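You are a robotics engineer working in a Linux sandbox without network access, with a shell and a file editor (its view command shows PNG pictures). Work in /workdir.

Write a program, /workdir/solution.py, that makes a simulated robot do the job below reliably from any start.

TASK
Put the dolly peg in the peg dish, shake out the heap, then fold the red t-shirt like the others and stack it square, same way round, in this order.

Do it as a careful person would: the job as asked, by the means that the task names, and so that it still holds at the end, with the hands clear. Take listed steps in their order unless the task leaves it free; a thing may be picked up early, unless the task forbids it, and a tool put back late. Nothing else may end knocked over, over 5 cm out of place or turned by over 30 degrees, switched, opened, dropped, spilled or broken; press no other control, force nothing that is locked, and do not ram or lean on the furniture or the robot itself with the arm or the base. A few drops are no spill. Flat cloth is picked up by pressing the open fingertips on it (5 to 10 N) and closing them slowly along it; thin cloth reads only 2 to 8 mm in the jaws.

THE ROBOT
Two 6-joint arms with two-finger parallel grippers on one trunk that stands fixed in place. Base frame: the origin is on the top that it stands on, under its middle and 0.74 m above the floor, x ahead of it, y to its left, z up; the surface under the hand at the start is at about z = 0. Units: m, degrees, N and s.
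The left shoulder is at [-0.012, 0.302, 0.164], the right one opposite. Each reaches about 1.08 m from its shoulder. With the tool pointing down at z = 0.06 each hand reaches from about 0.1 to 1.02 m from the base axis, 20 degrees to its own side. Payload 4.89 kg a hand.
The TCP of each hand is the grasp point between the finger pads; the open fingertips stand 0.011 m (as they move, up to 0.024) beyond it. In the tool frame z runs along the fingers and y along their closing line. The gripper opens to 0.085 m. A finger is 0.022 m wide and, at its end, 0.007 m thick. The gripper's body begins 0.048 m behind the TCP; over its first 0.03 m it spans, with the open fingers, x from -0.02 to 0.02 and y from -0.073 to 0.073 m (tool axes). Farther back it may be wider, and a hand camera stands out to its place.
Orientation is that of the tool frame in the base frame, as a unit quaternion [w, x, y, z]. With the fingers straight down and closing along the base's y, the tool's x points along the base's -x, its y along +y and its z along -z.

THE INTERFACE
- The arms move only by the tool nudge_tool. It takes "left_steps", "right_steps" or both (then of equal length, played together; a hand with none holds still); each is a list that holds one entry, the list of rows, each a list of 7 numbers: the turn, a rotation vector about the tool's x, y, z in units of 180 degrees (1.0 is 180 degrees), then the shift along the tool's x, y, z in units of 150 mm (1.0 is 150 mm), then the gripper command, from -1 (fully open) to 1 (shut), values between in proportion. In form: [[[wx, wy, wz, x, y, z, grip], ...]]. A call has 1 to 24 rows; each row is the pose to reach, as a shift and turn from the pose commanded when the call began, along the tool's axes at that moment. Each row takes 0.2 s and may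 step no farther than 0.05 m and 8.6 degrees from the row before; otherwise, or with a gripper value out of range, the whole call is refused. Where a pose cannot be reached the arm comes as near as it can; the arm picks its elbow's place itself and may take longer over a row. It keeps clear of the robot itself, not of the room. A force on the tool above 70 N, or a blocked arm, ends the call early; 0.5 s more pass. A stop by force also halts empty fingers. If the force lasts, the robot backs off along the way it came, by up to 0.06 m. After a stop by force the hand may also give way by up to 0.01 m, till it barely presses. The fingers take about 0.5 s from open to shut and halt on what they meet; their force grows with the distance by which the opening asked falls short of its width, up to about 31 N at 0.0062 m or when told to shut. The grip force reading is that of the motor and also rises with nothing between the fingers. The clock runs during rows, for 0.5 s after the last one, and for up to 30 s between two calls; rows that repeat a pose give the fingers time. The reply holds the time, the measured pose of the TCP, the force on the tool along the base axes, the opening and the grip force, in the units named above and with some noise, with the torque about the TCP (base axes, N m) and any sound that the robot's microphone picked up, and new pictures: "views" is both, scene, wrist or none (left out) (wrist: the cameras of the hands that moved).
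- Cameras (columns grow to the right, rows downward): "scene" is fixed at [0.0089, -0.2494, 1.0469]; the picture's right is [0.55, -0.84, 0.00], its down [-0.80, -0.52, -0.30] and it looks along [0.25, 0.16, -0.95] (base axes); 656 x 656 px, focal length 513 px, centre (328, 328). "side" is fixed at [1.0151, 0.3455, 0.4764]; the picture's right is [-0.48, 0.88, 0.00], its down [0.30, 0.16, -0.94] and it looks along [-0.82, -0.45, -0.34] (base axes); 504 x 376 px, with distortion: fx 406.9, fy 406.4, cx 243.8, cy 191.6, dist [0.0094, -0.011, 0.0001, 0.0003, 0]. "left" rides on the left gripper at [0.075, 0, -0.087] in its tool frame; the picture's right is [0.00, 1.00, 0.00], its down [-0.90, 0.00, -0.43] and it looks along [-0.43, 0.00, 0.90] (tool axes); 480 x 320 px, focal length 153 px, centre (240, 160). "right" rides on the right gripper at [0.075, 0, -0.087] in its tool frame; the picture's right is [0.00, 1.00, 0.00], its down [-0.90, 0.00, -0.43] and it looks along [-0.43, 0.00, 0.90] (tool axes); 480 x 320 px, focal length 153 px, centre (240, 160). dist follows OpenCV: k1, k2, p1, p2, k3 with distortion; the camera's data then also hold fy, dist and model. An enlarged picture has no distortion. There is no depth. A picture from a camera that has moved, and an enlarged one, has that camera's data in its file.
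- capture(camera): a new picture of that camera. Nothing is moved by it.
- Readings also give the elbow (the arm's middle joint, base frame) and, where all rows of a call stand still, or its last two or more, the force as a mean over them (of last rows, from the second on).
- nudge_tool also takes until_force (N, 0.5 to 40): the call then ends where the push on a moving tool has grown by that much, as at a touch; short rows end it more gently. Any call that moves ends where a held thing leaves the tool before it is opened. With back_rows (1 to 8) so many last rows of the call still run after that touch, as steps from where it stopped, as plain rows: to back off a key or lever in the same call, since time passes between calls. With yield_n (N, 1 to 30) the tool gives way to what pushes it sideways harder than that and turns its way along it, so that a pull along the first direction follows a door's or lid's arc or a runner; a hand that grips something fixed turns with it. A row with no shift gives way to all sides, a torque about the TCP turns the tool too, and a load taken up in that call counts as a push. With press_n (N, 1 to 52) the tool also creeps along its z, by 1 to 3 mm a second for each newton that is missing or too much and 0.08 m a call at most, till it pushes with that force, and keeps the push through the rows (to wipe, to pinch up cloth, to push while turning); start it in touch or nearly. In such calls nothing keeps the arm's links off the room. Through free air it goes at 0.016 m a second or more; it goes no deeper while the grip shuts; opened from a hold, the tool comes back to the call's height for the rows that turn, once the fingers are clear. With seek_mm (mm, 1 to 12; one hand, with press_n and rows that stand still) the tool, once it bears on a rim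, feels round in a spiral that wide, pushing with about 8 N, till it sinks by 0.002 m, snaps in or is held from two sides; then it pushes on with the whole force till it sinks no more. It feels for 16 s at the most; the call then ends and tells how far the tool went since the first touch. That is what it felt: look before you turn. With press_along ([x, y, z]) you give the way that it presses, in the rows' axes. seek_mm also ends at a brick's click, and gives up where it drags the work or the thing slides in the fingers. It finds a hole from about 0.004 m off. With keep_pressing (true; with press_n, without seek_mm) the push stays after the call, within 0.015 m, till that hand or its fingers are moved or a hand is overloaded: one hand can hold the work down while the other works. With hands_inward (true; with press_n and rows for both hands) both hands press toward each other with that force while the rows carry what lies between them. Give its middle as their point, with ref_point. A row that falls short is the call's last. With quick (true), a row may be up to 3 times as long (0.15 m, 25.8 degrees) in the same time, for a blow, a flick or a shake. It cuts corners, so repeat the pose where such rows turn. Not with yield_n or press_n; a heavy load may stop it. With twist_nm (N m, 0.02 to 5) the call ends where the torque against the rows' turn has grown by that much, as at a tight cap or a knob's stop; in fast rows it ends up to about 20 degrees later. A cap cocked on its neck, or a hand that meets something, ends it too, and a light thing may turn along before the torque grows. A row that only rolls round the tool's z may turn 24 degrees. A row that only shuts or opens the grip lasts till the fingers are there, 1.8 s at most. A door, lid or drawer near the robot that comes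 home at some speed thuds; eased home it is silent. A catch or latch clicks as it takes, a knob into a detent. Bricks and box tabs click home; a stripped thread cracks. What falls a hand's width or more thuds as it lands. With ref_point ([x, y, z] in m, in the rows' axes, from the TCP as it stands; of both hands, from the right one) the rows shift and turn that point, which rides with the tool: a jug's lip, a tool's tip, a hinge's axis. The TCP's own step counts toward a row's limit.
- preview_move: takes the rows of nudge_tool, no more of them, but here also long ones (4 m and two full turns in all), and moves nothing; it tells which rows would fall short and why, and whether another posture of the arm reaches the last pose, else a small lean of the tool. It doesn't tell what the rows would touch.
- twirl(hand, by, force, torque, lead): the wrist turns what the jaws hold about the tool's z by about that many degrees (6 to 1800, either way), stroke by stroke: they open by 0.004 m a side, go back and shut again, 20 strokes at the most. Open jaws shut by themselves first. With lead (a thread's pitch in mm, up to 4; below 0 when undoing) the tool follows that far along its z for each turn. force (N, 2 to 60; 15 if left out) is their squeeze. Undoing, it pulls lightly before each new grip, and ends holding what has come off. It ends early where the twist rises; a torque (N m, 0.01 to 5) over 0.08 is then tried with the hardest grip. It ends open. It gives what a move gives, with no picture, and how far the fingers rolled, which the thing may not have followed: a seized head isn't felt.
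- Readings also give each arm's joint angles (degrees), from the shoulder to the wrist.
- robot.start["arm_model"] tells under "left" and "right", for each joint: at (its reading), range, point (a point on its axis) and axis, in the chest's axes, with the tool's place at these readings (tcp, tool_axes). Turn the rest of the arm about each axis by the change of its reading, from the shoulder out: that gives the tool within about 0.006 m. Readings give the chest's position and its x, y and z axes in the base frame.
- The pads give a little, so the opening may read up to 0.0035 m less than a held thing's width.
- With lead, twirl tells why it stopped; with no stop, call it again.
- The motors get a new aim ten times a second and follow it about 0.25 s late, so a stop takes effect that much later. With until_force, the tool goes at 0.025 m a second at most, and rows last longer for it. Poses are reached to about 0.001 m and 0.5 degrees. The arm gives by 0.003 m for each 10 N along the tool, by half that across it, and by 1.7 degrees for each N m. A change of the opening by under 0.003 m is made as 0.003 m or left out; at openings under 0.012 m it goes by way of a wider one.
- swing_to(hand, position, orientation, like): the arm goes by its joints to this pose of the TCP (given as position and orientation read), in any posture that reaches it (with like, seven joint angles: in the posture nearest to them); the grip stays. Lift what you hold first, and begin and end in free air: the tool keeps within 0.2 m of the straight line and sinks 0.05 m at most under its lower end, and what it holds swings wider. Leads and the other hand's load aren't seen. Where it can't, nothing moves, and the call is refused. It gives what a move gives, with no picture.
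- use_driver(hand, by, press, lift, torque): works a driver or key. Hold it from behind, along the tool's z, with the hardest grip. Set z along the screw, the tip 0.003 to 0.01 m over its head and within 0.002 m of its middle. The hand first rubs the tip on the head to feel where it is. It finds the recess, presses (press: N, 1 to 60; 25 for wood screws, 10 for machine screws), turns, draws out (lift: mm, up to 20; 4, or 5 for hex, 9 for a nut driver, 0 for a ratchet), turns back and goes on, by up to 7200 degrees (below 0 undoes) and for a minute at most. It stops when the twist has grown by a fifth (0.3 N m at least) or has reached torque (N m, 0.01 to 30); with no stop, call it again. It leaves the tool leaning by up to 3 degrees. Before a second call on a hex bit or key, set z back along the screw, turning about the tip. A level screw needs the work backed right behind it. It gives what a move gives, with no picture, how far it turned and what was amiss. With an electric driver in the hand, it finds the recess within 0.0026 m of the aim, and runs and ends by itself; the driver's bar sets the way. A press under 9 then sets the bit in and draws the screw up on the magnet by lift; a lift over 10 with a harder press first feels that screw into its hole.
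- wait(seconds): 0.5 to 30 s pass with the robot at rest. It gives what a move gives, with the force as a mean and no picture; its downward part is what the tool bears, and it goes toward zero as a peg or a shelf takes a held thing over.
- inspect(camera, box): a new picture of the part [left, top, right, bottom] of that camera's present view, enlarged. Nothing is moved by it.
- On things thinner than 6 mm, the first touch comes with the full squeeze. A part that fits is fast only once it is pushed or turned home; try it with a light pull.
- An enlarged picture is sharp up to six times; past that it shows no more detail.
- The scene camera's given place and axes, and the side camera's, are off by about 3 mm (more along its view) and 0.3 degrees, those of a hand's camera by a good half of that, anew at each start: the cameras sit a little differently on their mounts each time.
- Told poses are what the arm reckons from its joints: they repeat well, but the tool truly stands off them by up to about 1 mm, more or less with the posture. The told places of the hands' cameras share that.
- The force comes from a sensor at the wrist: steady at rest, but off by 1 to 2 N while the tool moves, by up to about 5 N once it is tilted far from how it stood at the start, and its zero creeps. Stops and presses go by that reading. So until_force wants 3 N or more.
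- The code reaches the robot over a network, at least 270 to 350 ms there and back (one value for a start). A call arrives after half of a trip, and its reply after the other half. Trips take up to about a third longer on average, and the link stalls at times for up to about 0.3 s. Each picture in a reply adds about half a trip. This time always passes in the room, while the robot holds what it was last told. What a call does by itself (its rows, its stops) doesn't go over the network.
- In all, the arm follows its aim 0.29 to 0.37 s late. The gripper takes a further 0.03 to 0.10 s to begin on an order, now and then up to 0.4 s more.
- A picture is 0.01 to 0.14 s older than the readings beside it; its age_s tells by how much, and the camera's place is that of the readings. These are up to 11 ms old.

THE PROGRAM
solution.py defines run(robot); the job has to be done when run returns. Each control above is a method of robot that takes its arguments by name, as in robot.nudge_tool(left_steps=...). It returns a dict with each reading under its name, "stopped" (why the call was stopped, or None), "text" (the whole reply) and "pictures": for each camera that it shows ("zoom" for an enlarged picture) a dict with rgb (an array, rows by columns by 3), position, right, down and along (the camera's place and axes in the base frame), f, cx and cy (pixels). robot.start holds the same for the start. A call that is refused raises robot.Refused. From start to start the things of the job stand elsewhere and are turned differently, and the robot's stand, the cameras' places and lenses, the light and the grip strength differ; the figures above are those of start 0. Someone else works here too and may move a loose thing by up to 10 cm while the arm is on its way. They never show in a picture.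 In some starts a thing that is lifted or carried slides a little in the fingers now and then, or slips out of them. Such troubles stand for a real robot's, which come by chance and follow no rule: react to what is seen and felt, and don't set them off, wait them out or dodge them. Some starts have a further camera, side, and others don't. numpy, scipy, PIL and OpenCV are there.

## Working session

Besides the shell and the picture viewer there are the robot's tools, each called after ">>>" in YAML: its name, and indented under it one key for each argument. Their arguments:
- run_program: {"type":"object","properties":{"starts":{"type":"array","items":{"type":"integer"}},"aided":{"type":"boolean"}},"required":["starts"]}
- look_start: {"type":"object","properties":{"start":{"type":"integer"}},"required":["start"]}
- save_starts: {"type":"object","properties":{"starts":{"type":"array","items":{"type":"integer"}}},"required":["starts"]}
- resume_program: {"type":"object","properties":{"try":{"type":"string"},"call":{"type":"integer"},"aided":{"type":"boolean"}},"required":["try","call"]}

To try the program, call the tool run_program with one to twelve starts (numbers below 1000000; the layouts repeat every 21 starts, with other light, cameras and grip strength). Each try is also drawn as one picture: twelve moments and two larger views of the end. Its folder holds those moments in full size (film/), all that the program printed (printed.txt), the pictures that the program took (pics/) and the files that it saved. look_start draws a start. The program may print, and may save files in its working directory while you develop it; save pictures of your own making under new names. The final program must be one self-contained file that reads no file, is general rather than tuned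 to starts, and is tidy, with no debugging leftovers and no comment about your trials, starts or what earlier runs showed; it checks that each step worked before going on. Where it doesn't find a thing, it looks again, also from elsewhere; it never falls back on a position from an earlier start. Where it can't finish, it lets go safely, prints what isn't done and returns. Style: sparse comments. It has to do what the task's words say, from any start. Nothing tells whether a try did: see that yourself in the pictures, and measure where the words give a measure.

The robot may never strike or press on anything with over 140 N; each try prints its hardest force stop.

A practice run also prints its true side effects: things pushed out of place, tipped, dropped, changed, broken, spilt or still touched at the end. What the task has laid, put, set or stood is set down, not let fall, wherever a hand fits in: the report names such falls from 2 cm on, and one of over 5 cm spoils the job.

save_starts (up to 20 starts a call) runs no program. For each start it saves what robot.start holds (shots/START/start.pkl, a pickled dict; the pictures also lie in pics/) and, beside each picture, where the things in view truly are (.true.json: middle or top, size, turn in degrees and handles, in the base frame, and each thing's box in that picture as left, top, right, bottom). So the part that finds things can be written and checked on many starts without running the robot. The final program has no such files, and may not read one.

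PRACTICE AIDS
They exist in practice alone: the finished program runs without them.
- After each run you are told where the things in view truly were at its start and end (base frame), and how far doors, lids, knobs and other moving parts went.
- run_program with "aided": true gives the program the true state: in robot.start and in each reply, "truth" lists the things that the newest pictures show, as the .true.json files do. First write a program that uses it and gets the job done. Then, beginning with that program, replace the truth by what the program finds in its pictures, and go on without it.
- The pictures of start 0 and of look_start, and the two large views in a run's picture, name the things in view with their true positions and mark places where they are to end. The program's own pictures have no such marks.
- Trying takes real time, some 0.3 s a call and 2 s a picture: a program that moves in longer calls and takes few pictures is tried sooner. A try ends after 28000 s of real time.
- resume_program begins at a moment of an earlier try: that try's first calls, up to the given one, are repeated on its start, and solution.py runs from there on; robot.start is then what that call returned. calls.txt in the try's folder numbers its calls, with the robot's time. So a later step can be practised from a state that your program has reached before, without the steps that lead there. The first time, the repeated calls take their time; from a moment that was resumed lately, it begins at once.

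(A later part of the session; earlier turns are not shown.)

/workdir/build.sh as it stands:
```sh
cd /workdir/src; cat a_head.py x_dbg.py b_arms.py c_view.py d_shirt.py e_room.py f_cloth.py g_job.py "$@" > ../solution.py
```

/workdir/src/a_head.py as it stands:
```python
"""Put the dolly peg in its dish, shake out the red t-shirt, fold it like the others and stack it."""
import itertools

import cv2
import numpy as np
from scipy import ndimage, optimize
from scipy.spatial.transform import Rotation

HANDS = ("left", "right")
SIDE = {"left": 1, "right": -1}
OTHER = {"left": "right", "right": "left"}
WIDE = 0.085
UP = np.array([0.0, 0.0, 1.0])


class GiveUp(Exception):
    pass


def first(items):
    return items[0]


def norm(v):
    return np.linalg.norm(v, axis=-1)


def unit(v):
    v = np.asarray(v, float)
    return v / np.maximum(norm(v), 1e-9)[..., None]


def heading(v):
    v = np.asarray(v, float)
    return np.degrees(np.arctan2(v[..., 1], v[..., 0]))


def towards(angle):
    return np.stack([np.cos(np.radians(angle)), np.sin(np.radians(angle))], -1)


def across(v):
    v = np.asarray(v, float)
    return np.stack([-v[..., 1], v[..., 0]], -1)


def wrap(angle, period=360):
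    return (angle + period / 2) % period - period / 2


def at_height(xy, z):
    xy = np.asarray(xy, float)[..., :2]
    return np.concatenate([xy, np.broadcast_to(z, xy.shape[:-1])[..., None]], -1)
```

```bash
cd /workdir && cat src/e_room.py src/f_cloth.py
```

```text
# ---------------------------------------------------------------- looking round

class Eyes:
    """Takes pictures, and brings a hand's camera to where it sees a place."""

    def __init__(self, arms):
        self.arms, self.used = arms, []

    def view(self, picture, camera):
        parts = [some(self.arms.body(h), slice(0, 7 if h == camera else None)) for h in HANDS]
        capsules = [capsule for a, b, radii in parts for capsule in zip(a[0], b[0], radii + 0.006)]
        return View(picture, capsules + list(zip(*Arm.MAST)))

    def take(self, name, camera, **arguments):
        pictures = self.arms.call(name, camera=camera, **arguments)["pictures"]
        for h in HANDS:
            self.arms.sent[h][:3] = self.arms.place(h)
        return self.view(next(iter(pictures.values())), camera)

    def wide(self, camera):
        if camera in HANDS:
            return self.take("inspect", camera, box=[0, 0, 480, 185])
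        return self.take("capture", camera)

    def zoom(self, hand, centre, radius, z=0.0):
        ring = at_height(centre + radius * towards(np.arange(0, 360, 20)), z)
        local = self.arms.turn(hand).inv().apply(ring - self.arms.place(hand)) - CAMERA
        rays = local @ np.array([[0, 1, 0], [-0.903, 0, -0.43], [-0.43, 0, 0.903]]).T
        pixels = (240, 160) + 153 * rays[:, :2] / np.maximum(rays[:, 2:], 0.02)
        box = [*np.clip(pixels.min(0), 0, (440, 280)), *np.clip(pixels.max(0), 40, (480, 320))]
        return self.take("inspect", hand, box=[int(v) for v in box])

    def stations(self, hand, centre, radius, z, bias):
        """Poses from which the hand's camera sees a circle, and their costs."""
        arm, height = self.arms.arm[hand], max(2.05 * radius, 0.24)
        out = unit(centre - arm.base[:2])
        spin, back, aside = (v.ravel() for v in np.meshgrid([0, 45, -45, 90, -90, 140, -140], [-0.2, 0, 0.15, 0.3, 0.45], [0, -0.2, 0.2]))
        slant = back[:, None] * out + aside[:, None] * across(out)
        yaw = arm.yaw_near(centre, heading(out)) + spin
        poses = pose(centre, 0, yaw, self.arms.sent[hand][6], unit(slant) * np.degrees(np.arctan(norm(slant)))[:, None] - bias * towards(yaw))
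        poses[:, :3] = at_height(centre - slant * height, z + height) - tool_turn(poses).apply(CAMERA)
        poses = arm.leaned(poses)
        axes = tool_turn(poses).as_matrix()
        camera = poses[:, :3] + axes @ CAMERA
        ring = at_height(centre + np.vstack([size * radius * towards(np.arange(0, 360, 30)) for size in (0.5, 0.95)]), z)
        x, y, depth = np.moveaxis((ring - camera[:, None]) @ axes, -1, 0)
        seen = (x < 0.38 * depth) & (-x < np.tan(np.radians(27 + bias)) * depth) & (np.abs(y) < 1.3 * depth)
        a, b, radii = some(arm.capsules(poses), slice(0, 7))
        seen &= (segment_gaps(camera[:, None, None], ring[:, None], a[:, None], b[:, None]) > radii).all(-1)
        travel = 12 * norm(poses[:, :3] - self.arms.sent[hand][:3]) + 0.04 * np.abs(yaw - self.arms.sent[hand][3])
        stale = sum(60 * (norm(camera - old) < 0.3 * height) for old in self.used)
        cost = 250 * (1 - seen.mean(1)) + 45 * norm(camera[:, :2] - centre) / height + travel + stale
        return poses, cost + arm.strain(poses, self.arms.ground)

    def aim(self, centre, radius, z=0.0, hands=HANDS, bias=6, again=False):
        """Returns the hand that now looks at the circle; again asks for a new place."""
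        centre = np.asarray(centre, float)
        self.used = self.used[-3:] if again else []
        options = {h: self.stations(h, centre, radius, z, bias) for h in hands}
        hand = min(options, key=lambda h: options[h][1].min())
        goal = options[hand][0][options[hand][1].argmin()]
        self.used.append(goal[:3] + tool_turn(goal)[0].apply(CAMERA))
        ring = centre + 0.6 * radius * towards(np.arange(0, 360, 60))
        self.arms.fly({hand: goal}, [pose(ring, 0.25, goal[3])], rest=1)
        return hand

    def look(self, centre, radius, z=0.0, **options):
        self.hand = self.aim(centre, radius, z, **options)
        return self.zoom(self.hand, centre, radius, z)


class Room:
    """The table top as a raster: where it ends and what stands on it."""
    CORNER, CELL, SHAPE = np.array([-0.3, -1.05]), 0.005, (300, 420)

    def __init__(self, views, bases):
        self.cells = self.CORNER + self.CELL * lattice(*map(np.arange, self.SHAPE))
        x, y = np.moveaxis(self.cells, -1, 0)
        known = (x > 0.1) & (x < 0.55) & (np.abs(y) < 0.5)
        bare, covered, vivid, red = np.zeros((4, *self.SHAPE))
        for view in views:
            steep = norm(self.cells - view.position[:2]) < 1.6 * view.position[2]
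            seen = steep & (view.sample(view.open, self.cells) > 0.99)
            cloth = seen & (view.sample(view.red(), self.cells) > 0.5)
            red += cloth
            seen &= ~cloth
            if (seen & known).sum() > 800:
                tint, light = view.sample(cv2.blur(view.tint(), (3, 3)), self.cells), view.sample(view.g, self.cells)
                tint -= np.median(tint[seen & known], 0)
                lit = light > np.median(light[seen & known]) - 0.8
                plain = lit & (np.abs(tint[..., 0] - tint[..., 1]) < 0.29) & (np.abs(tint.sum(-1)) < 0.16)
                bare += seen & plain
                covered += seen & ~plain
                vivid += seen & lit & (tint[..., 1] < -0.6) & (tint.sum(-1) < -0.3)
                known = bare > covered
        vivid = ndimage.binary_opening(vivid > bare, iterations=5)
        votes = np.where(ndimage.binary_dilation(vivid, iterations=6), 0.3, np.sign(bare - covered) - 0.03)
        votes[[0, -1]] = votes[:, [0, -1]] = -0.03
        frame, size = self.rectangle(votes)
        self.edge = -frame.beyond(self.cells, size)
        red = ndimage.binary_opening((red > 0) & (self.edge > 0), iterations=4)
        self.heap, self.stack = self.largest(red), self.largest(vivid & (self.edge > 0))
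        self.fixed = (covered > bare) & (self.edge > 0.025) & ~ndimage.binary_dilation(red, iterations=8)
        self.fixed = ndimage.binary_opening(self.fixed, iterations=2)
        for base in bases:
            self.fixed |= norm(self.cells - base[:2]) < 0.1
        self.fixed |= norm(self.cells) < 0.065
        self.things = {}
        self.note()

    def largest(self, mask):
        labels = ndimage.label(mask)[0]
        return self.cells[labels == np.bincount(labels[mask]).argmax()].mean(0) if mask.any() else None

    def rectangle(self, votes):
        """Frame and size of the rectangle that holds the most votes."""
        axis, best = np.arange(-1.2, 1.2, 0.008), (-np.inf,)
        for angle in np.arange(-45, 45, 1.0):
            frame = Frame((0.35, 0), angle)
            turned = self.lookup(votes, frame.world(lattice(axis, axis)))
            spans = [slice(125, 175)] * 2
            for k in (0, 1) * 3:
                total = np.cumsum((turned.T if k else turned)[:, spans[1 - k]].sum(1))
                end = np.argmax(total - np.minimum.accumulate(total))
                spans[k] = slice(total[:end + 1].argmin() + 1, end + 1)
            if turned[tuple(spans)].sum() > best[0]:
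                ends = axis[[[span.start, span.stop - 1] for span in spans]]
                best = turned[tuple(spans)].sum(), Frame(frame.world(ends.mean(1)), angle), np.ptp(ends, axis=1) + 0.008
        return best[1:]

    def offset(self, view, feature):
        """A feature of the picture, taken from that of the bare table; 0 where the robot is in the way."""
        cells = self.cells[::2, ::2]
        bare = (self.inside(cells) > 0.02) & (self.clear(cells) > 0.01) & (view.sample(view.open, cells) > 0.99)
        return (feature - np.median(view.sample(feature, cells)[bare] if bare.any() else feature)) * view.open

    def note(self, **things):
        """Things are given as (frame, size, height)."""
        self.things.update(things)
        taken = self.fixed.copy()
        self.heights = 0.012 * self.fixed
        for frame, size, height in self.things.values():
            taken |= frame.beyond(self.cells, size) < 0
            self.heights = np.maximum(self.heights, height * (frame.beyond(self.cells, size) < 0.01))
        self.gaps = self.CELL * (ndimage.distance_transform_edt(~taken) - ndimage.distance_transform_edt(taken))

    def lookup(self, raster, points):
        index = np.clip(np.round((points - self.CORNER) / self.CELL).astype(int), 0, np.array(self.SHAPE) - 1)
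        return raster[index[..., 0], index[..., 1]]

    def inside(self, points):
        return self.lookup(self.edge, points)

    def clear(self, points):
        return self.lookup(self.gaps, points)

    def height(self, points):
        return self.lookup(self.heights, points)


# ---------------------------------------------------------------- the things

PEG, DISH = (0.095, 0.014), (0.125, 0.066)
DISH_TOP, PILE_TOP = 0.03, 0.048


def find_pile(view, near):
    """Frame (heading to the collar) and size of the top shirt of the pile."""
    colour = np.median(view.sample(view.tint(), near + lattice(*[np.linspace(-0.04, 0.04, 9)] * 2), PILE_TOP), (0, 1))
    alike = cv2.morphologyEx(np.uint8(norm(view.tint() - colour) < 0.24), cv2.MORPH_OPEN, np.ones((5, 5)))
    for outline in view.outlines(alike, PILE_TOP - 0.006)[:1]:
        middle, angle, length, width = outline.box()
        ends = [view.neckline(Frame(middle + towards(a) * (length / 2 - 0.014), a), PILE_TOP) for a in (angle, angle + 180)]
        log('   pile', middle.round(3), round(angle), np.round([length, width, outline.area / length / width, *ends], 3))  #DBG
        if (outline.area > 0.8 * length * width and 0.15 < width < length < 0.28 and view.whole(outline, PILE_TOP)
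                and max(ends) > min(ends) + 0.05):
            return Frame(middle, angle + 180 * np.argmax(ends)), (length, width)
    return None


def find_small(view, room, name, centre=(0.3, 0), radius=0.7, z=0.014):
    """The frame of the dish, by its pale rim, or of the peg, by its wood."""
    pile, size, _ = room.things["pile"]
    feature, shape, rim, z = (view.r, DISH, 0.005, DISH_TOP) if name == "dish" else (view.r - view.b, PEG, None, z)
    feature = room.offset(view, feature) * ~ndimage.binary_dilation(view.red(), iterations=3)
    score, frame = view.find_box(feature, shape, z, centre, radius, 0.001 if radius < 0.15 else 0.003,
                                 lambda p: (room.inside(p) > 0.01) & (pile.beyond(p, size) > 0.025), rim)
    log('   %s score %.2f' % (name, score), frame.origin.round(3), frame.angle)  #DBG
    return frame if score > 0.17 else None
# ---------------------------------------------------------------- handling cloth

JAWS, PRESS = 0.035, 7


class Dropped(Exception):
    """A pinch missed, the cloth slipped, or a move with it was cut short."""


class Sites:
    """Finds where on the table the cloth can be laid and worked on."""

    def __init__(self, arms, room):
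        self.arms, self.room = arms, room
        cells = room.cells[::4, ::4]
        self.bases, self.efforts = np.array([arms.arm[h].base[:2] for h in HANDS]), {}
        for hand, high in itertools.product(HANDS, (False, True)):
            xy, arm, costs = cells.reshape(-1, 2), arms.arm[hand], []
            for spin in (-90, 90):
                wanted = pose(xy, 0.45 * high, arm.yaw_near(xy, heading(xy - arm.base[:2])) + spin)
                taken = arm.leaned(wanted)
                costs.append(norm(taken[:, 4:6]) ** 2 / (90 if high else 25) + np.minimum(arm.strain(taken, arms.ground), 400))
            robot = np.minimum(norm(xy[:, None] - self.bases).min(1), norm(xy) + 0.1)
            cramped = (20 * lack(robot, 0.4)) ** 2 + (8 * lack(0.7, norm(xy - arm.base[:2]))) ** 2
            self.efforts[hand, high] = (np.min(costs, 0) + cramped).reshape(cells.shape[:2])

    def effort(self, hand, xy, high=False):
        index = np.moveaxis((xy - Room.CORNER) / (4 * Room.CELL), -1, 0)
        return ndimage.map_coordinates(self.efforts[hand, high], index, order=1, mode="nearest")

    def crossing(self, left, right, high):
        """How much the arms are in each other's way with their fingertips at these points."""
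        bodies = []
        for hand, xy in zip(HANDS, (left, right)):
            wanted = pose(xy, 0.45 * high, heading(left - right), 0, -12 * SIDE[hand] * unit(left - right))
            bodies.append(some(self.arms.body(hand, self.arms.arm[hand].leaned(wanted)), slice(0, 10)))
        return 15 * (lack(least_gap(*bodies), 0.05) / 0.05) ** 2

    def pair_cost(self, left, right):
        left, right = np.atleast_2d(left, right)
        return (self.effort("left", left) + self.effort("right", right) + self.crossing(left, right, False))[0]

    def winding(self, first, second):
        """The cost, for the wrists, of bringing the hands from one pair of points (left, right) to another."""
        turns = [Hold.uncrossed(heading(pair[0] - pair[1])) - heading(pair - self.bases) for pair in map(np.array, (first, second))]
        return (0.02 * lack(115, np.abs(turns[1] - turns[0])) ** 2).sum()

    def find(self, footprint, pairs=(), singles=(), carries=(), hands=HANDS):
        """Cost and frame of the best site at each heading. Pairs are (left point, right point, high); singles are points
        for either hand; carries are (point, high) for one of the given hands."""
        room = self.room
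        middle, cells = footprint.mean(0), room.cells[::4, ::4].reshape(-1, 2)
        cells = cells[(room.inside(cells) > 0.1) & (room.clear(cells) > 0.1) & (cells[:, 0] > 0.25)]
        ring = spaced(footprint, 0.03)
        body = np.vstack([ring, (ring[::2] + middle) / 2])
        found = []
        for angle in np.arange(0, 360, 7.5):
            axes = Frame((0, 0), angle).axes
            origins = cells - middle @ axes
            points = origins[:, None] + body @ axes
            clear, inside = room.clear(points).min(1), room.inside(points).min(1)
            cost = 1500 * lack(clear, 0.02) + 150 * lack(clear, 0.06) + 1200 * lack(inside, 0.0) + 200 * lack(inside, 0.05)
            for left, right, high in pairs:
                cost += self.effort("left", origins + left @ axes, high) + self.effort("right", origins + right @ axes, high)
            for point in singles:
                cost += np.minimum(*[self.effort(h, origins + point @ axes) for h in HANDS])
            cost += np.min([sum(self.effort(h, origins + p @ axes, high) for p, high in carries) + 0 * cost for h in hands], 0)
            best = np.argsort(cost)[:60:3]
            cost, origins = cost[best], origins[best]
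            if cost[0] < 400:
                for left, right, high in pairs:
                    cost += self.crossing(origins + left @ axes, origins + right @ axes, high)
            found.append((cost.min(), Frame(origins[cost.argmin()], angle)))
        return found


class Hold:
    """Poses of two hands on one cloth, from the point between them and the heading of the line from right to left."""

    def __init__(self, picks, tilt=0):
        self.picks, self.tilt = picks, tilt
        span = picks["left"][:2] - picks["right"][:2]
        self.middle, self.width, self.line = picks["right"][:2] + span / 2, norm(span), self.uncrossed(heading(span))

    @staticmethod
    def uncrossed(line):
        return 90 + wrap(line - 90)

    def at(self, middle, z, line, lean=(0, 0)):
        way = towards(line)
        return {h: pose(middle + SIDE[h] * way * self.width / 2, z, self.picks[h][3] + line - self.line, 0,
                        lean - SIDE[h] * way * self.tilt) for h in HANDS}


def abreast(along, width, order):
    """Two points side by side in a frame, the left hand's first; with order +1 it is the left one."""
    return np.array([(along, order * width / 2), (along, -order * width / 2)])


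def together(stops):
    return {h: np.array([stop[h] for stop in stops]) for h in stops[0]}


class Hands:
    """Pinches, carries, shakes and lays cloth."""

    def __init__(self, arms, room):
        self.arms, self.room = arms, room

    def yaws(self, hand, point, out):
        """Both yaws at which the jaws close along a direction."""
        return [self.arms.arm[hand].yaw_near(point, heading(out) + spin) for spin in (-90, 90)]

    def cost(self, stops):
        """How hard a run of poses for one hand or both is to follow."""
        twists = [abs(p[3] - self.arms.arm[h].solve(p)["swing"][0]) for stop in stops for h, p in stop.items()]
        cost = sum(0.03 * abs(p[3] - self.arms.sent[h][3]) for h, p in stops[0].items()) + 0.6 * lack(120, max(twists))
        if len(stops[0]) == 2:
            return cost + sum(self.arms.choices(stop)[1].min() for stop in stops)
        return cost + sum(self.arms.leanings(*item)[1].min() for stop in stops for item in stop.items())

    def cheapest(self, options, extras=0):
        costs = np.add([self.cost(stops) for stops in options], extras)
        log('   costs', np.round(costs))  #DBG
        return options[np.argmin(costs)]

    def touch(self, ways, clear, force, shut):
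        """Stops short of the last waypoints and presses on along the fingers until they bear."""
        for way in ways.values():
            x, y, z = tool_turn(way[-1]).as_matrix()[0].T
            way[-1, :3] += z / z[2] * (clear + way[-1, 6] / 2 * abs(y[2]) + 0.011 * abs(x[2]))
        done = self.arms.run(ways)
        rows = {h: [self.arms.sent[h]] * (2 + int(clear / 0.003)) + [changed(self.arms.sent[h], opening=0)] * shut for h in ways}
        return done and self.arms.play(rows, press_n=force)

    def pinch(self, picks, clear=0.009, busy=()):
        self.arms.fly({h: changed(p, z=p[2] + 0.1) for h, p in picks.items()}, [*picks.values(), *busy])
        if not self.touch(self.arms.eased({h: [p] for h, p in picks.items()}), clear, PRESS, shut=True):
            raise Dropped
        log('   pinched', {h: (self.arms.place(h).round(3).tolist(), self.arms.sent[h][3:6].round().tolist(), self.arms.opening(h)) for h in picks})  #DBG
        self.check(picks)

    def check(self, hands):
        if not all(0.0006 < self.arms.opening(h) < 0.03 for h in hands):
            raise Dropped

    def carry(self, stops, step=0.048, rest=0):
        if not self.arms.go(together(stops), step, rest):
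            raise Dropped
        self.check(stops[0])

    def shake(self, hands, times=2):
        rows = {h: [changed(self.arms.sent[h], z=self.arms.sent[h][2] - dip) for dip in (0.11, 0.11, 0, 0) * times] for h in hands}
        if not self.arms.play(rows, quick=True):
            raise Dropped
        self.check(hands)

    def stretch(self, most):
        """Draws the hands apart until the cloth is taut; returns the width at which it hangs easy."""
        sent = self.arms.sent
        span = sent["left"][:2] - sent["right"][:2]
        more = max(most - norm(span), 0.002) * unit(span) / 2
        self.arms.run({h: [changed(sent[h], sent[h][:2] + SIDE[h] * more)] for h in HANDS}, 0.01, until_force=4)
        self.check(HANDS)
        return norm(sent["left"][:2] - sent["right"][:2]) - 0.015

    def release(self, hands, away, rise=0.002):
        """Opens a little, and draws the fingers off the edge before they go up."""
        ways = {}
        for h in hands:
            here = changed(self.arms.sent[h], opening=0.024)
            ways[h] = [here, here, changed(here, here[:2] + 0.03 * away, here[2] + rise),
                       changed(here, here[:2] + 0.04 * away, here[2] + 0.09)]
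        self.arms.run(ways, 0.03)

    def let_go(self):
        """Lowers whatever the hands still hold, over free table if it hangs, and opens them."""
        arms = self.arms
        holding = [h for h in HANDS if arms.sent[h][6] < 0.012 and arms.opening(h) > 0.0006]
        if holding:
            spot = np.mean([arms.sent[h][:2] for h in holding], 0)
            cells = self.room.cells[::4, ::4].reshape(-1, 2)
            free = np.minimum.reduce([self.room.inside(cells), self.room.clear(cells), 0.2 + 0 * cells[:, 0]])
            shift = (cells[np.argmax(free - 0.15 * norm(cells - spot))] - spot) * (arms.sent[holding[0]][2] > 0.1)
            if len(holding) == 1 and shift.any():
                arms.fly({holding[0]: arms.sent[holding[0]]}, [changed(arms.sent[holding[0]], spot + shift)])
            over = {h: changed(arms.sent[h], arms.sent[h][:2] + shift) for h in holding}
            down = {h: changed(p, z=min(p[2], self.room.height(p[:2]) + 0.045), lean=(0, 0)) for h, p in over.items()}
            arms.go(together([over, down]))
        opened = {h: changed(arms.sent[h], opening=max(arms.sent[h][6], JAWS)) for h in HANDS}
        arms.run(together([opened, opened, {h: changed(p, z=max(p[2], 0.18)) for h, p in opened.items()}]))
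```

```bash
cd /workdir && cat src/g_job.py | head -420
```

```text
# ---------------------------------------------------------------- the job

LOOKOUTS = np.array([(0.45, 0.25), (0.42, -0.25), (0.25, 0.0), (0.65, 0.0), (0.6, 0.5), (0.45, -0.55)])


class Job:
    def __init__(self, robot):
        self.robot, self.arms = robot, Arms(robot)
        self.eyes, self.matcher, self.rng = Eyes(self.arms), Matcher(), np.random.default_rng(0)
        self.hands = None

    # ------------------------------------------------------------ finding things

    def survey(self):
        given = self.robot.start["pictures"]
        views = [self.eyes.view(given["scene"], "scene")]
        views += [self.eyes.view({**given[h], "rgb": given[h]["rgb"][:185]}, h) for h in HANDS if h in given]
        for count, spot in enumerate(LOOKOUTS):
            views += [self.eyes.wide(self.eyes.aim(spot, 0.26)), self.eyes.wide("scene")]
            self.room = Room(views, [arm.base for arm in self.arms.arm.values()])
            if count and self.room.heap is not None and self.room.stack is not None:
                break
        else:
            raise GiveUp("the heap or the pile was not found")
        self.arms.ground, self.hands = self.room.height, Hands(self.arms, self.room)
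        self.centre, self.radius = self.room.heap, 0.18
        self.measure_pile(self.room.stack)

    def measure_pile(self, near):
        for attempt in range(6):
            found = find_pile(self.eyes.look(near, 0.18 + 0.015 * attempt, PILE_TOP, again=attempt > 0), near)
            if found:
                self.pile, self.pile_size = found
                self.room.note(pile=(self.pile, np.add(self.pile_size, 0.025), PILE_TOP))
                return
        raise GiveUp("the pile could not be made out")

    def search(self, name, hands=HANDS):
        frame = find_small(self.eyes.wide("scene"), self.room, name)
        for spot in [self.pile.world((0.2, 0)), *LOOKOUTS]:
            if frame:
                break
            view = self.eyes.look(spot, 0.22, hands=hands, bias=0)
            frame = find_small(view, self.room, name) or find_small(self.eyes.wide("scene"), self.room, name)
        if not frame:
            raise GiveUp(f"the {name} was not found")
        return frame

    def find_dish(self, near=None, hands=HANDS):
        for attempt in range(5):
            near = self.search("dish", hands).origin if near is None else near
            self.view = self.eyes.look(near, 0.11, DISH_TOP, hands=hands, bias=-3, again=attempt > 1)
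            dish = find_small(self.view, self.room, "dish", near, 0.145)
            if dish and norm(dish.origin - near) < 0.04:
                self.room.note(dish=(dish, DISH, DISH_TOP))
                return dish
            near = dish and dish.origin
        raise GiveUp("the dish could not be made out")

    # ------------------------------------------------------------ the peg

    def peg_plan(self, peg, dish, hands):
        """Hand and pose to take the peg so that it can be set level in the dish."""
        spots = peg.world([(along, 0) for along in (0, -0.008, 0.008, -0.018, 0.018, -0.028, 0.028)])
        fingers = spots[:, None] + lattice((-0.012, 0.012), (-0.025, 0.025)).reshape(-1, 2) @ peg.axes
        spot = spots[np.argmax(np.minimum(dish.beyond(fingers, DISH).min(1), 0.002))] if not self.in_dish(peg, dish, 0.04) else spots[0]
        options = []
        for hand in hands:
            arm = self.arms.arm[hand]
            for yaw in self.hands.yaws(hand, spot, peg.axes[1]):
                leans = lattice(np.arange(-40, 41, 5), np.arange(-20, 21, 5)).reshape(-1, 2)
                picks = pose(spot, 0.008, yaw, 0.034, leans @ Frame((0, 0), yaw).axes)
                cost = np.abs(leans) @ (0.5, 1.5) + sum(arm.strain(changed(picks, z=z), self.room.height) for z in (0.008, 0.12))
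                cost += self.peg_places(hand, picks, peg, dish)[1].min(0) + 0.02 * abs(yaw - self.arms.sent[hand][3])
                options.append((cost.min(), hand, picks[cost.argmin()]))
        log('   peg plan', [(round(o[0]), o[1], o[2][3:6].round().tolist()) for o in options])  #DBG
        return min(options, key=first)[1:]

    def peg_places(self, hand, picks, peg, dish):
        arm, picks, places = self.arms.arm[hand], np.atleast_2d(picks), []
        for yaw in self.hands.yaws(hand, dish.origin, dish.axes[1]):
            turn = Frame(dish.origin, yaw - picks[0, 3])
            places.append(pose(turn.world(picks[:, :2] - peg.origin), 0.014, yaw, 0, picks[:, 4:6] @ turn.axes))
        return np.array(places), np.array([arm.strain(p, self.room.height) + 0.02 * np.abs(p[:, 3] - picks[:, 3]) for p in places])

    @staticmethod
    def in_dish(peg, dish, slack=0.008):
        return dish.beyond(peg.world([(PEG[0] / 2, 0), (-PEG[0] / 2, 0)]), DISH).max() < slack - 0.008

    def take_peg(self, peg, dish):
        """Returns the hand, its pose and the peg's frame at the grasp, or None."""
        arms, hands = self.arms, HANDS
        for _ in range(4):
            hand, pick = self.peg_plan(peg, dish, hands)
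            above = pick.copy()
            above[:3] -= 0.14 * tool_turn(pick)[0].apply(UP)
            arms.fly({hand: above}, [pick, changed(pick, dish.origin)], rest=1)
            seen = find_small(self.eyes.zoom(hand, peg.origin, 0.1, 0.014), self.room, "peg", peg.origin, 0.14)
            if seen and norm(seen.origin - peg.origin) < 0.025 and abs(wrap(seen.angle - peg.angle, 180)) < 15:
                hand, pick = self.peg_plan(seen, dish, [hand])
                if abs(pick[3] - arms.sent[hand][3]) > 30:
                    arms.fly({hand: changed(pick, z=0.12)})
                if self.hands.touch({hand: np.array([changed(pick, z=0.07), pick])}, 0.016, 4, shut=False):
                    pick = changed(arms.sent[hand], z=arms.sent[hand][2] + 0.002)
                    arms.run({hand: [pick, changed(pick, opening=0), changed(pick, z=0.07, opening=0)]})
                    log('   peg grasp', pick.round(3), arms.opening(hand))  #DBG
                    if 0.007 < arms.opening(hand) < 0.024:
                        return hand, pick, seen
                    arms.run({hand: [changed(pick, z=pick[2] + 0.003, opening=0)]})
                self.hands.let_go()
                return None
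            peg = seen or self.search("peg")
        return None

    def set_peg(self, hand, pick, peg, dish):
        arms, shifts = self.arms, [0, 0.012, -0.012, 0.022, -0.022]
        for shift in shifts:
            dish = self.find_dish(dish.origin, [hand])
            if arms.opening(hand) < 0.007:
                break
            places, costs = self.peg_places(hand, pick, peg, dish)
            place = places[costs.argmin(), 0]
            place[:2] += shift * towards(place[3])
            arms.fly({hand: changed(place, z=0.11)})
            self.hands.touch({hand: np.array([changed(place, z=0.06), place])}, 0.032, 3.5, shut=False)
            down = arms.sent[hand].copy()
            log('   peg down', down.round(3), arms.opening(hand))  #DBG
            if down[2] < 0.027 or shift == shifts[-1]:
                down[6] = 0.025
                arms.run({hand: [down, down, changed(down, z=0.06)]}, 0.025)
                break
            arms.run({hand: [changed(down, z=0.08)]})
        self.hands.let_go()

    def put_peg_away(self):
        dish = None
        for attempt in range(7):
            dish = self.find_dish(dish and dish.origin)
            peg = find_small(self.view, self.room, "peg", dish.origin, 0.145, 0.02)
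            if peg and self.in_dish(peg, dish):
                return
            grasp = attempt < 6 and self.take_peg(peg or self.search("peg"), dish)
            if grasp:
                self.set_peg(*grasp, dish)
        raise GiveUp("the peg could not be set in the dish")

    # ------------------------------------------------------------ seeing the shirt

    def red_patch(self, view, z):
        patches = [o for o in view.outlines(view.red(), z) if o.area > 0.004 and self.room.inside(o.centre) > -0.08]
        return patches[0] if patches else None

    def see(self, z=0.005):
        """Looks for the shirt where it was left, then farther afield, and returns its outline."""
        outline, spots = None, iter(LOOKOUTS)
        for attempt in range(8):
            view = self.eyes.look(self.centre, self.radius, z, again=attempt > 0)
            found = self.red_patch(view, z)
            if found:
                self.view, outline = view, found
                if view.whole(found, z) or attempt > 2:
                    break
            wider = self.red_patch(self.eyes.wide(self.eyes.hand), z) or self.red_patch(self.eyes.wide("scene"), z)
            centre, radius = cv2.minEnclosingCircle(wider.polygon) if wider else (next(spots, self.centre), 0.3)
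            self.centre, self.radius = np.array(centre), min(radius + 0.04, 0.32)
        if outline is None:
            raise GiveUp("the red t-shirt was not found")
        self.centre = outline.centre
        log('see', round(self.arms.now['time_s']), np.round(np.hstack(outline.box()), 3), round(outline.area, 3), truth(self.arms))  #DBG
        return outline

    def faces_up(self, shirt):
        nape = Frame(shirt.world(NAPE), shirt.angle)
        score = self.eyes.zoom(self.eyes.hand, nape.world((-0.03, 0)), 0.095).neckline(nape, 0.004)
        log('   neckline %.3f' % score)  #DBG
        return score > 0.05

    # ------------------------------------------------------------ shaking out

    def surface(self, point):
        return float(self.room.height(point)) if self.room.clear(point) < 0 else 0.0

    def plan_sites(self):
        """For each way to lay the shirt and each order of the hands (+1: left hand on the left), the sites at all headings."""
        sites = self.sites = Sites(self.arms, self.room)
        self.handed, self.places = self.handedness(), {}
        streak = np.array([(0.02, 0.04), (-0.35, 0.12), (-0.56, 0.07), (-0.56, -0.07), (-0.35, -0.12), (0.02, -0.04)])
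        wedge = np.array([(0.02, 0.25), (-0.32, 0.13), (-0.32, -0.13), (0.02, -0.25)])
        back = mark("shoulder", 0)
        for order in (1, -1):
            for hand in HANDS:
                self.places[hand, order] = sites.find(streak, [(*np.array([(0, 0), (-0.5, 0)])[::order], False)], hands=[hand],
                                                      carries=[(np.zeros(2), False), (np.array([-0.54, 0]), True)])

            def laid(width, depth):
                return [(*abreast(0, width, order), False), (*abreast(-depth - 0.04, width, order), True)]
            aslant = [(*np.array([(-0.25, -0.05 * side), (-0.08, 0.14 * side)])[::-order * side], False) for side in (1, -1)]
            self.places["ends", order] = sites.find(wedge, laid(0.48, 0.3) + aslant)
            self.places["hem", order] = sites.find(PATTERN * (-1, 1), laid(0.285, 0.434) + [(*abreast(-0.394, 0.256, order), False)])
            reached = [mark(name, side) - back for name in ("tip", "hem") for side in (1, -1)]
            footprint = np.vstack([PATTERN, (-0.03, -0.159), (-0.03, 0.159)]) - back
            for then in (1, -1):
                self.places["shoulder", order, then] = sites.find(footprint, laid(0.256, 0.394) + [(*abreast(0, 0.16, then), False)], reached)

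    def site(self, kind, order, pair, then=None, last=False):
        """Cost and frame of the best site to which the hands can turn from a pair of points, and if last, on to the pile."""
        def cost(found):
            extra = 0 if pair is None else self.sites.winding(pair, found[1].world(abreast(0, 0.25, order)))
            if last:
                extra += self.sites.winding(found[1].world(abreast(0, 0.16, then)), self.pile.world(abreast(0, 0.16, -then)))
            return found[0] + extra, found[1]
        return min(map(cost, self.places[(kind, order, then) if then else (kind, order)]), key=first)

    def trail(self, point, closing, orders=(1, -1), shakes=1):
        """Lifts the shirt by one point, shakes it and draws it out along the table."""
        options, extras = [], []
        for hand in HANDS:
            cost, site = min((self.site(hand, order, None) for order in orders), key=first)
            arm = self.arms.arm[hand]
            for yaw in self.hands.yaws(hand, point, closing):
                spots = np.vstack([(point + self.centre) / 2, site.world([(-0.54, 0), (-0.53, 0), (-0.03, 0), (0, 0)])])
                spin = np.clip(yaw - heading(point - arm.base[:2]), -90, 90)
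                stops = pose(spots, [0.3, 0.59, 0.5, 0.04, 0.012], heading(spots - arm.base[:2]) + spin)
                options.append([{hand: p} for p in (pose(point, self.surface(point), yaw, JAWS), *stops)])
                extras.append(cost)
        pick, *stops = self.hands.cheapest(options, extras)
        hand, = pick
        end, way = stops[-1][hand][:2], unit(stops[-1][hand][:2] - stops[1][hand][:2])
        log('trail', hand, point.round(3), stops[1][hand][:2].round(2), end.round(2))  #DBG
        self.hands.pinch(pick, 0.03, [stop[hand] for stop in stops])
        self.centre, self.radius = end - 0.24 * way, 0.28
        self.hands.carry([stops[0], {hand: changed(stops[0][hand], z=0.55)}, stops[1]])
        self.hands.shake([hand], shakes)
        self.hands.carry(stops[2:])
        self.hands.release([hand], way, 0.01)
        return way

    def lay(self, grips, site, order, depth, width, shake=False):
        """Lifts the shirt by two points and lays it down again, drawn along the site's axis to its origin."""
        line = Hold.uncrossed(site.angle + 90 * order)
        options = []
        for yaws in itertools.product(*[self.hands.yaws(h, *grip) for h, grip in zip(HANDS, grips)]):
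            hold = Hold({h: pose(grip[0], self.surface(grip[0]), yaw, JAWS) for h, grip, yaw in zip(HANDS, grips, yaws)})
            hold.width = width
            options.append([hold.picks, hold.at(site.world((-depth, 0)), depth, line), hold.at(site.origin, 0.013, line)])
        hold = Hold(self.hands.cheapest(options)[0])
        top, start = depth + 0.045 + 0.05 * shake, site.world((-depth - 0.04, 0))
        log('lay', hold.middle.round(2), round(hold.line), round(hold.width, 3), '->', site.origin.round(2), site.angle, order, round(line))  #DBG
        self.hands.pinch(hold.picks, 0.025 if shake else 0.012)
        over = (hold.middle + self.centre) / 2
        self.centre, self.radius = site.world((0.02 - depth / 2, 0)), 0.3
        self.hands.carry([hold.at(hold.middle, 0.04, hold.line), hold.at(over, top - 0.08, hold.line), hold.at(start, top, line)],
                         rest=2 * (not shake))
        if hold.width < width - 0.015:
            hold.width = self.hands.stretch(width + 0.01)
            log('   stretched', round(hold.width, 3))  #DBG
            self.hands.carry([hold.at(start, top, line)])
        if shake:
            self.hands.shake(HANDS)
        self.hands.carry([hold.at(start, depth + 0.02, line), hold.at(start + 0.012 * site.axes[0], depth - 0.04, line),
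                          hold.at(site.world((-0.035, 0)), 0.03, line), hold.at(site.origin, 0.013, line)], rest=1)
        self.hands.release(HANDS, site.axes[0])

    def shares(self, grips):
        """Both ways to share two grips between the hands: cost, grips (left, right), their points, and +1 if as given."""
        for kept in (1, -1):
            pair = np.array([point for point, _ in grips[::kept]])
            yield self.sites.pair_cost(*pair), grips[::kept], pair, kept

    def lay_anyhow(self, grips, kind, depth, width):
        plans = []
        for (cost, share, pair, _), order in itertools.product(self.shares(grips), (1, -1)):
            hopeful = kind == "shoulder" and order == self.handed
            more, site = self.site(kind, order, pair, order if kind == "shoulder" else None, hopeful)
            plans.append((cost + more - 15 * hopeful, share, site, order))
        log(kind, [round(p[0]) for p in plans])  #DBG
        self.lay(*min(plans, key=first)[1:], depth, width, shake=kind == "ends")

    @staticmethod
    def tip(outline, way):
        point = outline.farthest(way)
        out = outline.outward(point)
        return point - 0.016 * out, across(out)

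    @staticmethod
    def grip(outline, lie, name, side):
        """Where to pinch the edge at a shoulder or by a corner of the hem, and the way out there."""
        if name == "hem":
            corner = mark(name, side)
            out, aside = (unit(lie.world(corner) - lie.world(corner - step)) for step in ((-0.01, 0), (0, 0.01 * side)))
            return outline.farthest(out + aside, lie.world(corner), 0.05) - 0.009 * out - 0.018 * aside, out
        point = outline.nearest(lie.world(mark(name, side)))
        out = outline.outward(point)
        return point - 0.007 * out, out

    def free(self, outline, lie, name, side):
        """Whether a point of the pattern shows at the outline with no far-off layer under or over it."""
        spot = mark(name, side)
        alone = lie.cover(spot) > 0.02 or abs(spot @ lie.normal - lie.offset) < 0.04
        return alone and abs(outline.depth(lie.world(spot))) < 0.035

    def corner(self, outline):
        """A jutting point of the outline that is easy to reach, with some chance in the choice."""
        ring = outline.ring[::4]
        sharp = norm(ring - (np.roll(ring, 4, 0) + np.roll(ring, -4, 0)) / 2)
        score = 3 * sharp + norm(ring - outline.centre) + self.rng.uniform(0, 0.06, len(ring))
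        score -= 0.004 * np.minimum(*[self.sites.effort(h, ring) for h in HANDS])
        score -= 6 * (lack(self.room.clear(ring), 0.05) + lack(self.room.inside(ring), 0.015))
        convex = cv2.convexHull(ring.astype(np.float32), returnPoints=False)[:, 0]
        point = ring[convex[score[convex].argmax()]]
        out = outline.outward(point)
        return point - 0.016 * out, across(out)

    def over_pile(self, hold, handed, along, height, lean=0, aside=0):
        line = Hold.uncrossed(self.pile.angle - 90 * handed)
        return hold.at(self.pile.world((along, aside)), PILE_TOP + height, line, -lean * self.pile.axes[0])

    def stacking_stops(self, hold, handed):
        return [self.over_pile(hold, handed, *stop) for stop in ((0.09, 0.43), (-0.13, 0.18), (0.065, 0.027, 30))]

    def handedness(self):
        """+1 if the left hand had better bring the wearer's left shoulder to the pile, else -1."""
        costs = {}
        for handed, flips in itertools.product((1, -1), itertools.product((0, 1), repeat=2)):
            spots = self.pile.world(abreast(0, 0.16, -handed))
            picks = {h: pose(spot, 0, self.hands.yaws(h, spot, self.pile.axes[0])[flip]) for h, spot, flip in zip(HANDS, spots, flips)}
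            costs[handed, flips] = self.hands.cost(self.stacking_stops(Hold(picks, 12), handed))
        log('handedness', np.round(list(costs.values())))  #DBG
        return min(costs, key=costs.get)[0]

    def turn_face_down(self, outline, lie, face):
        """Lays the shirt, whose upper face is known, a step nearer to lying ready to fold."""
        wanted, plans = self.handed, []
        direct = self.site("shoulder", wanted, None, wanted, True)[0]
        for cost, share, pair, kept in self.shares([self.grip(outline, lie, "shoulder", side) for side in (1, -1)]):
            order = -face * kept
            more, site = self.site("shoulder", order, pair, wanted, True)
            plans.append((cost + more, share, site, order))
            for other in (1, -1) if order != wanted else ():
                more, site = self.site("shoulder", other, pair, -other)
                plans.append((cost + more + direct + 25, share, site, other))
        cost, *plan = min(plans, key=first)
        log('facing', face, [(round(p[0]), p[3]) for p in plans], round(direct))  #DBG
        if cost < direct + 200:
            return self.lay(*plan, 0.394, 0.256)
        side = int(self.rng.choice((1, -1)))
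        return self.trail(*self.grip(outline, lie, "hem", side), [-face * side * wanted])

    def foldable(self, shirt):
        corners, body = shirt.world(abreast(0.4, 0.16, self.handed)), shirt.world(spaced(PATTERN, 0.03))
        cost = self.sites.pair_cost(*corners) + self.sites.winding(corners, self.pile.world(abreast(0, 0.16, -self.handed)))
        log('   foldable', round(cost), self.room.inside(body).min().round(3), self.room.clear(body).min().round(3))  #DBG
        planned = self.site("shoulder", self.handed, None, self.handed, True)[0]
        return cost < planned + 100 and self.room.inside(body).min() > -0.03 and self.room.clear(body).min() > -0.015

    def shake_out(self):
        """Works the shirt until it lies open and face down; returns its frame, from the middle of the hem."""
        way, short, lays = None, 0, 0
        for count in range(26):
            outline = self.see()
            misfit, lie = self.matcher.fit(outline)[0]
            flat_misfit, shirt, fault = self.matcher.flat(outline)
            log('   fit %.2f flat %.2f fault %.3f' % (misfit, flat_misfit, fault), lie.numbers.round(2))  #DBG
            last_way, way, face = way, None, 0
            if flat_misfit < 0.16:
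                face = 1 if self.faces_up(shirt) else -1
                if face < 0 and fault < 0.012 + 0.004 * lays and self.foldable(shirt):
                    return shirt, outline
                misfit, lie = flat_misfit, Lie(*shirt.world(MIDDLE), shirt.angle)
            pair = [name for name in ("shoulder", "hem") if misfit < 0.17 and all(self.free(outline, lie, name, s) for s in (1, -1))]
            try:
                if pair and lays % 4 == 3 and "hem" in pair or pair == ["hem"]:
                    lays += 1
                    self.lay_anyhow([self.grip(outline, lie, "hem", s) for s in (1, -1)], "hem", 0.434, 0.285)
                elif pair and face:
                    lays += 1
                    way = self.turn_face_down(outline, lie, face)
                elif pair:
                    self.lay_anyhow([self.grip(outline, lie, "shoulder", s) for s in (1, -1)], "shoulder", 0.394, 0.256)
                elif last_way is not None and np.ptp(outline.ring @ last_way) > 0.455 - 0.01 * short:
                    self.lay_anyhow([self.tip(outline, last_way * end) for end in (1, -1)], "ends", 0.3, 0.52)
                    short = 0
                elif last_way is not None and short % 3 < 2:
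                    short += 1
                    way = self.trail(*self.tip(outline, -last_way))
                elif last_way is not None:
                    short += 1
                    aside = across(last_way) * self.rng.choice((1, -1))
                    way = self.trail(outline.nearest(outline.centre + 0.1 * aside) - 0.012 * aside, aside, shakes=3)
                else:
                    way = self.trail(*self.corner(outline), shakes=3 if count == 0 else 1)
            except Dropped:
                log('   DROPPED', [self.arms.opening(h) for h in HANDS])  #DBG
                self.hands.let_go()
        raise GiveUp("the shirt would not lie open")

    # ------------------------------------------------------------ folding and stacking

    def fold_side(self, shirt, outline, side):
        """Turns one side in by its sleeve, about the line that gives the pile's width."""
        point = outline.nearest(shirt.world(0.6 * mark("tip", side) + 0.4 * mark("cuff", side)))
        out = outline.outward(point)
        along, aside = shirt.local(point)
        start = point - 0.007 * out
        end = shirt.world((along + VAR['shift'], side * (self.pile_size[1] + VAR['extra'] + 0.007) - aside))
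        turn, span = np.linspace(0, np.pi, 7)[1:], norm(end - start)
        path = start + np.outer((1 - np.cos(turn)) / 2, end - start)
        heights = 0.012 * turn / np.pi + VAR['rise'] * span * np.sin(turn)
        options = [[{h: pose(start, 0, yaw, JAWS)}, {h: pose(end, 0.013, yaw)}] for h in HANDS for yaw in self.hands.yaws(h, start, out)]
        (hand, pick), = self.hands.cheapest(options)[0].items()
        stops = pose(path, heights, pick[3])
        log('fold', side, hand, np.round([along, aside], 3))  #DBG
        self.hands.pinch({hand: pick}, 0.012, stops)
        self.hands.carry([{hand: p} for p in stops], 0.03, rest=1)
        self.hands.release([hand], unit(end - start))

    def fold_sides(self, shirt, outline):
        self.centre, self.radius = shirt.world(MIDDLE), 0.28
        for side in (1, -1):
            for attempt in range(3):
```

```bash
cd /workdir && cat src/g_job.py | tail -n +421
```

```text
                try:
                    self.fold_side(shirt, outline, side)
                except Dropped:
                    self.hands.let_go()
                outline = self.see()
                log('   edges', edges(shirt, outline).round(3).tolist())  #DBG
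                if (side * shirt.local(outline.ring)[:, 1]).max() < CUT["hem"][1] - 0.008:
                    break
        return outline

    def stack(self, shirt, outline):
        """Hangs the strip by its shoulders and doubles it down onto the pile, collar up."""
        ahead, aside = shirt.axes
        corners = {h: outline.farthest(ahead + 1.2 * SIDE[h] * self.handed * aside) for h in HANDS}
        options = []
        for yaws in itertools.product(*[self.hands.yaws(h, corners[h], ahead) for h in HANDS]):
            hold = Hold({h: pose(corners[h] - 0.016 * SIDE[h] * self.handed * aside - 0.008 * ahead, 0, yaw, 0.04,
                                 -6 * ahead - 12 * SIDE[h] * self.handed * aside) for h, yaw in zip(HANDS, yaws)}, 12)
            options.append([hold.picks, *self.stacking_stops(hold, self.handed)])
        hold = Hold(self.hands.cheapest(options)[0], 12)
        length = (hold.middle - outline.farthest(-ahead)) @ ahead
        off = shirt.local(hold.middle)[1] - np.mean(edges(shirt, outline)[:, 2:])
        log('stack', hold.middle.round(3), round(hold.line), 'width %.3f length %.3f off %.3f' % (hold.width, length, off))  #DBG
        self.hands.pinch(hold.picks, 0.02)

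        def over(along, height, lean=0):
            return self.over_pile(hold, self.handed, along, height, lean, -off)
        self.centre, self.radius = self.pile.origin, 0.2
        self.hands.carry([hold.at(hold.middle - 0.06 * ahead, 0.18, hold.line), hold.at(hold.middle - 0.2 * ahead, 0.4, hold.line),
                          hold.at(hold.middle - 0.25 * ahead, 0.5, hold.line), over(0.09, length + 0.04)], rest=5)
        self.hands.carry([over(0.085, length + 0.01), over(-0.125, length - 0.167), over(-0.135, length - 0.237, 3),
                          over(-0.045, 0.128, 15), over(0.065, 0.027, 30)], 0.03, rest=1)
        self.hands.release(HANDS, self.pile.axes[0], 0.015)

    def stacked(self):
        """Whether the shirt lies square on the pile, collar up at the right end."""
        outline = self.see(PILE_TOP + 0.015)
        local = self.pile.local(outline.ring)
        errors = np.r_[local.max(0), -local.min(0)] - np.tile(self.pile_size, 2) / 2
        nape = Frame(self.pile.world((local[:, 0].max() - 0.014, 0)), self.pile.angle)
        collar = self.view.neckline(nape, PILE_TOP + 0.03)
        log('stacked', errors.round(3), 'collar %.3f' % collar, 'fill %.2f' % (outline.area / np.prod(np.ptp(local, axis=0))))  #DBG
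        return np.abs(errors).max() < 0.022 and collar > 0.04

    def do_shirt(self):
        self.plan_sites()
        for attempt in range(VAR['tries']):
            shirt, outline = self.shake_out()
            try:
                self.stack(shirt, self.fold_sides(shirt, outline))
            except Dropped:
                log('   DROPPED', [self.arms.opening(h) for h in HANDS])  #DBG
                self.hands.let_go()
                continue
            if self.stacked():
                return
        raise GiveUp("the shirt does not lie square on the pile")


def edges(shirt, outline):
    """The left and right edges of the outline, sideways in the shirt's frame, from the hem to the shoulders."""
    local = shirt.local(outline.ring)
    bands = [local[np.argsort(np.abs(local[:, 0] - along))[:30], 1] for along in (0.04, 0.13, 0.22, 0.3, 0.36)]
    return np.array([[band.max() for band in bands], [band.min() for band in bands]])


def run(robot):
    job = Job(robot)
    try:
        job.survey()
        job.put_peg_away()
        job.do_shirt()
    except (GiveUp, robot.Refused) as reason:
        print("Not done:", reason)
        if job.hands:
            job.hands.let_go()
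```

```bash
cd /workdir && sh build.sh && python3 -c "import solution"
```

```text
(no output)
```

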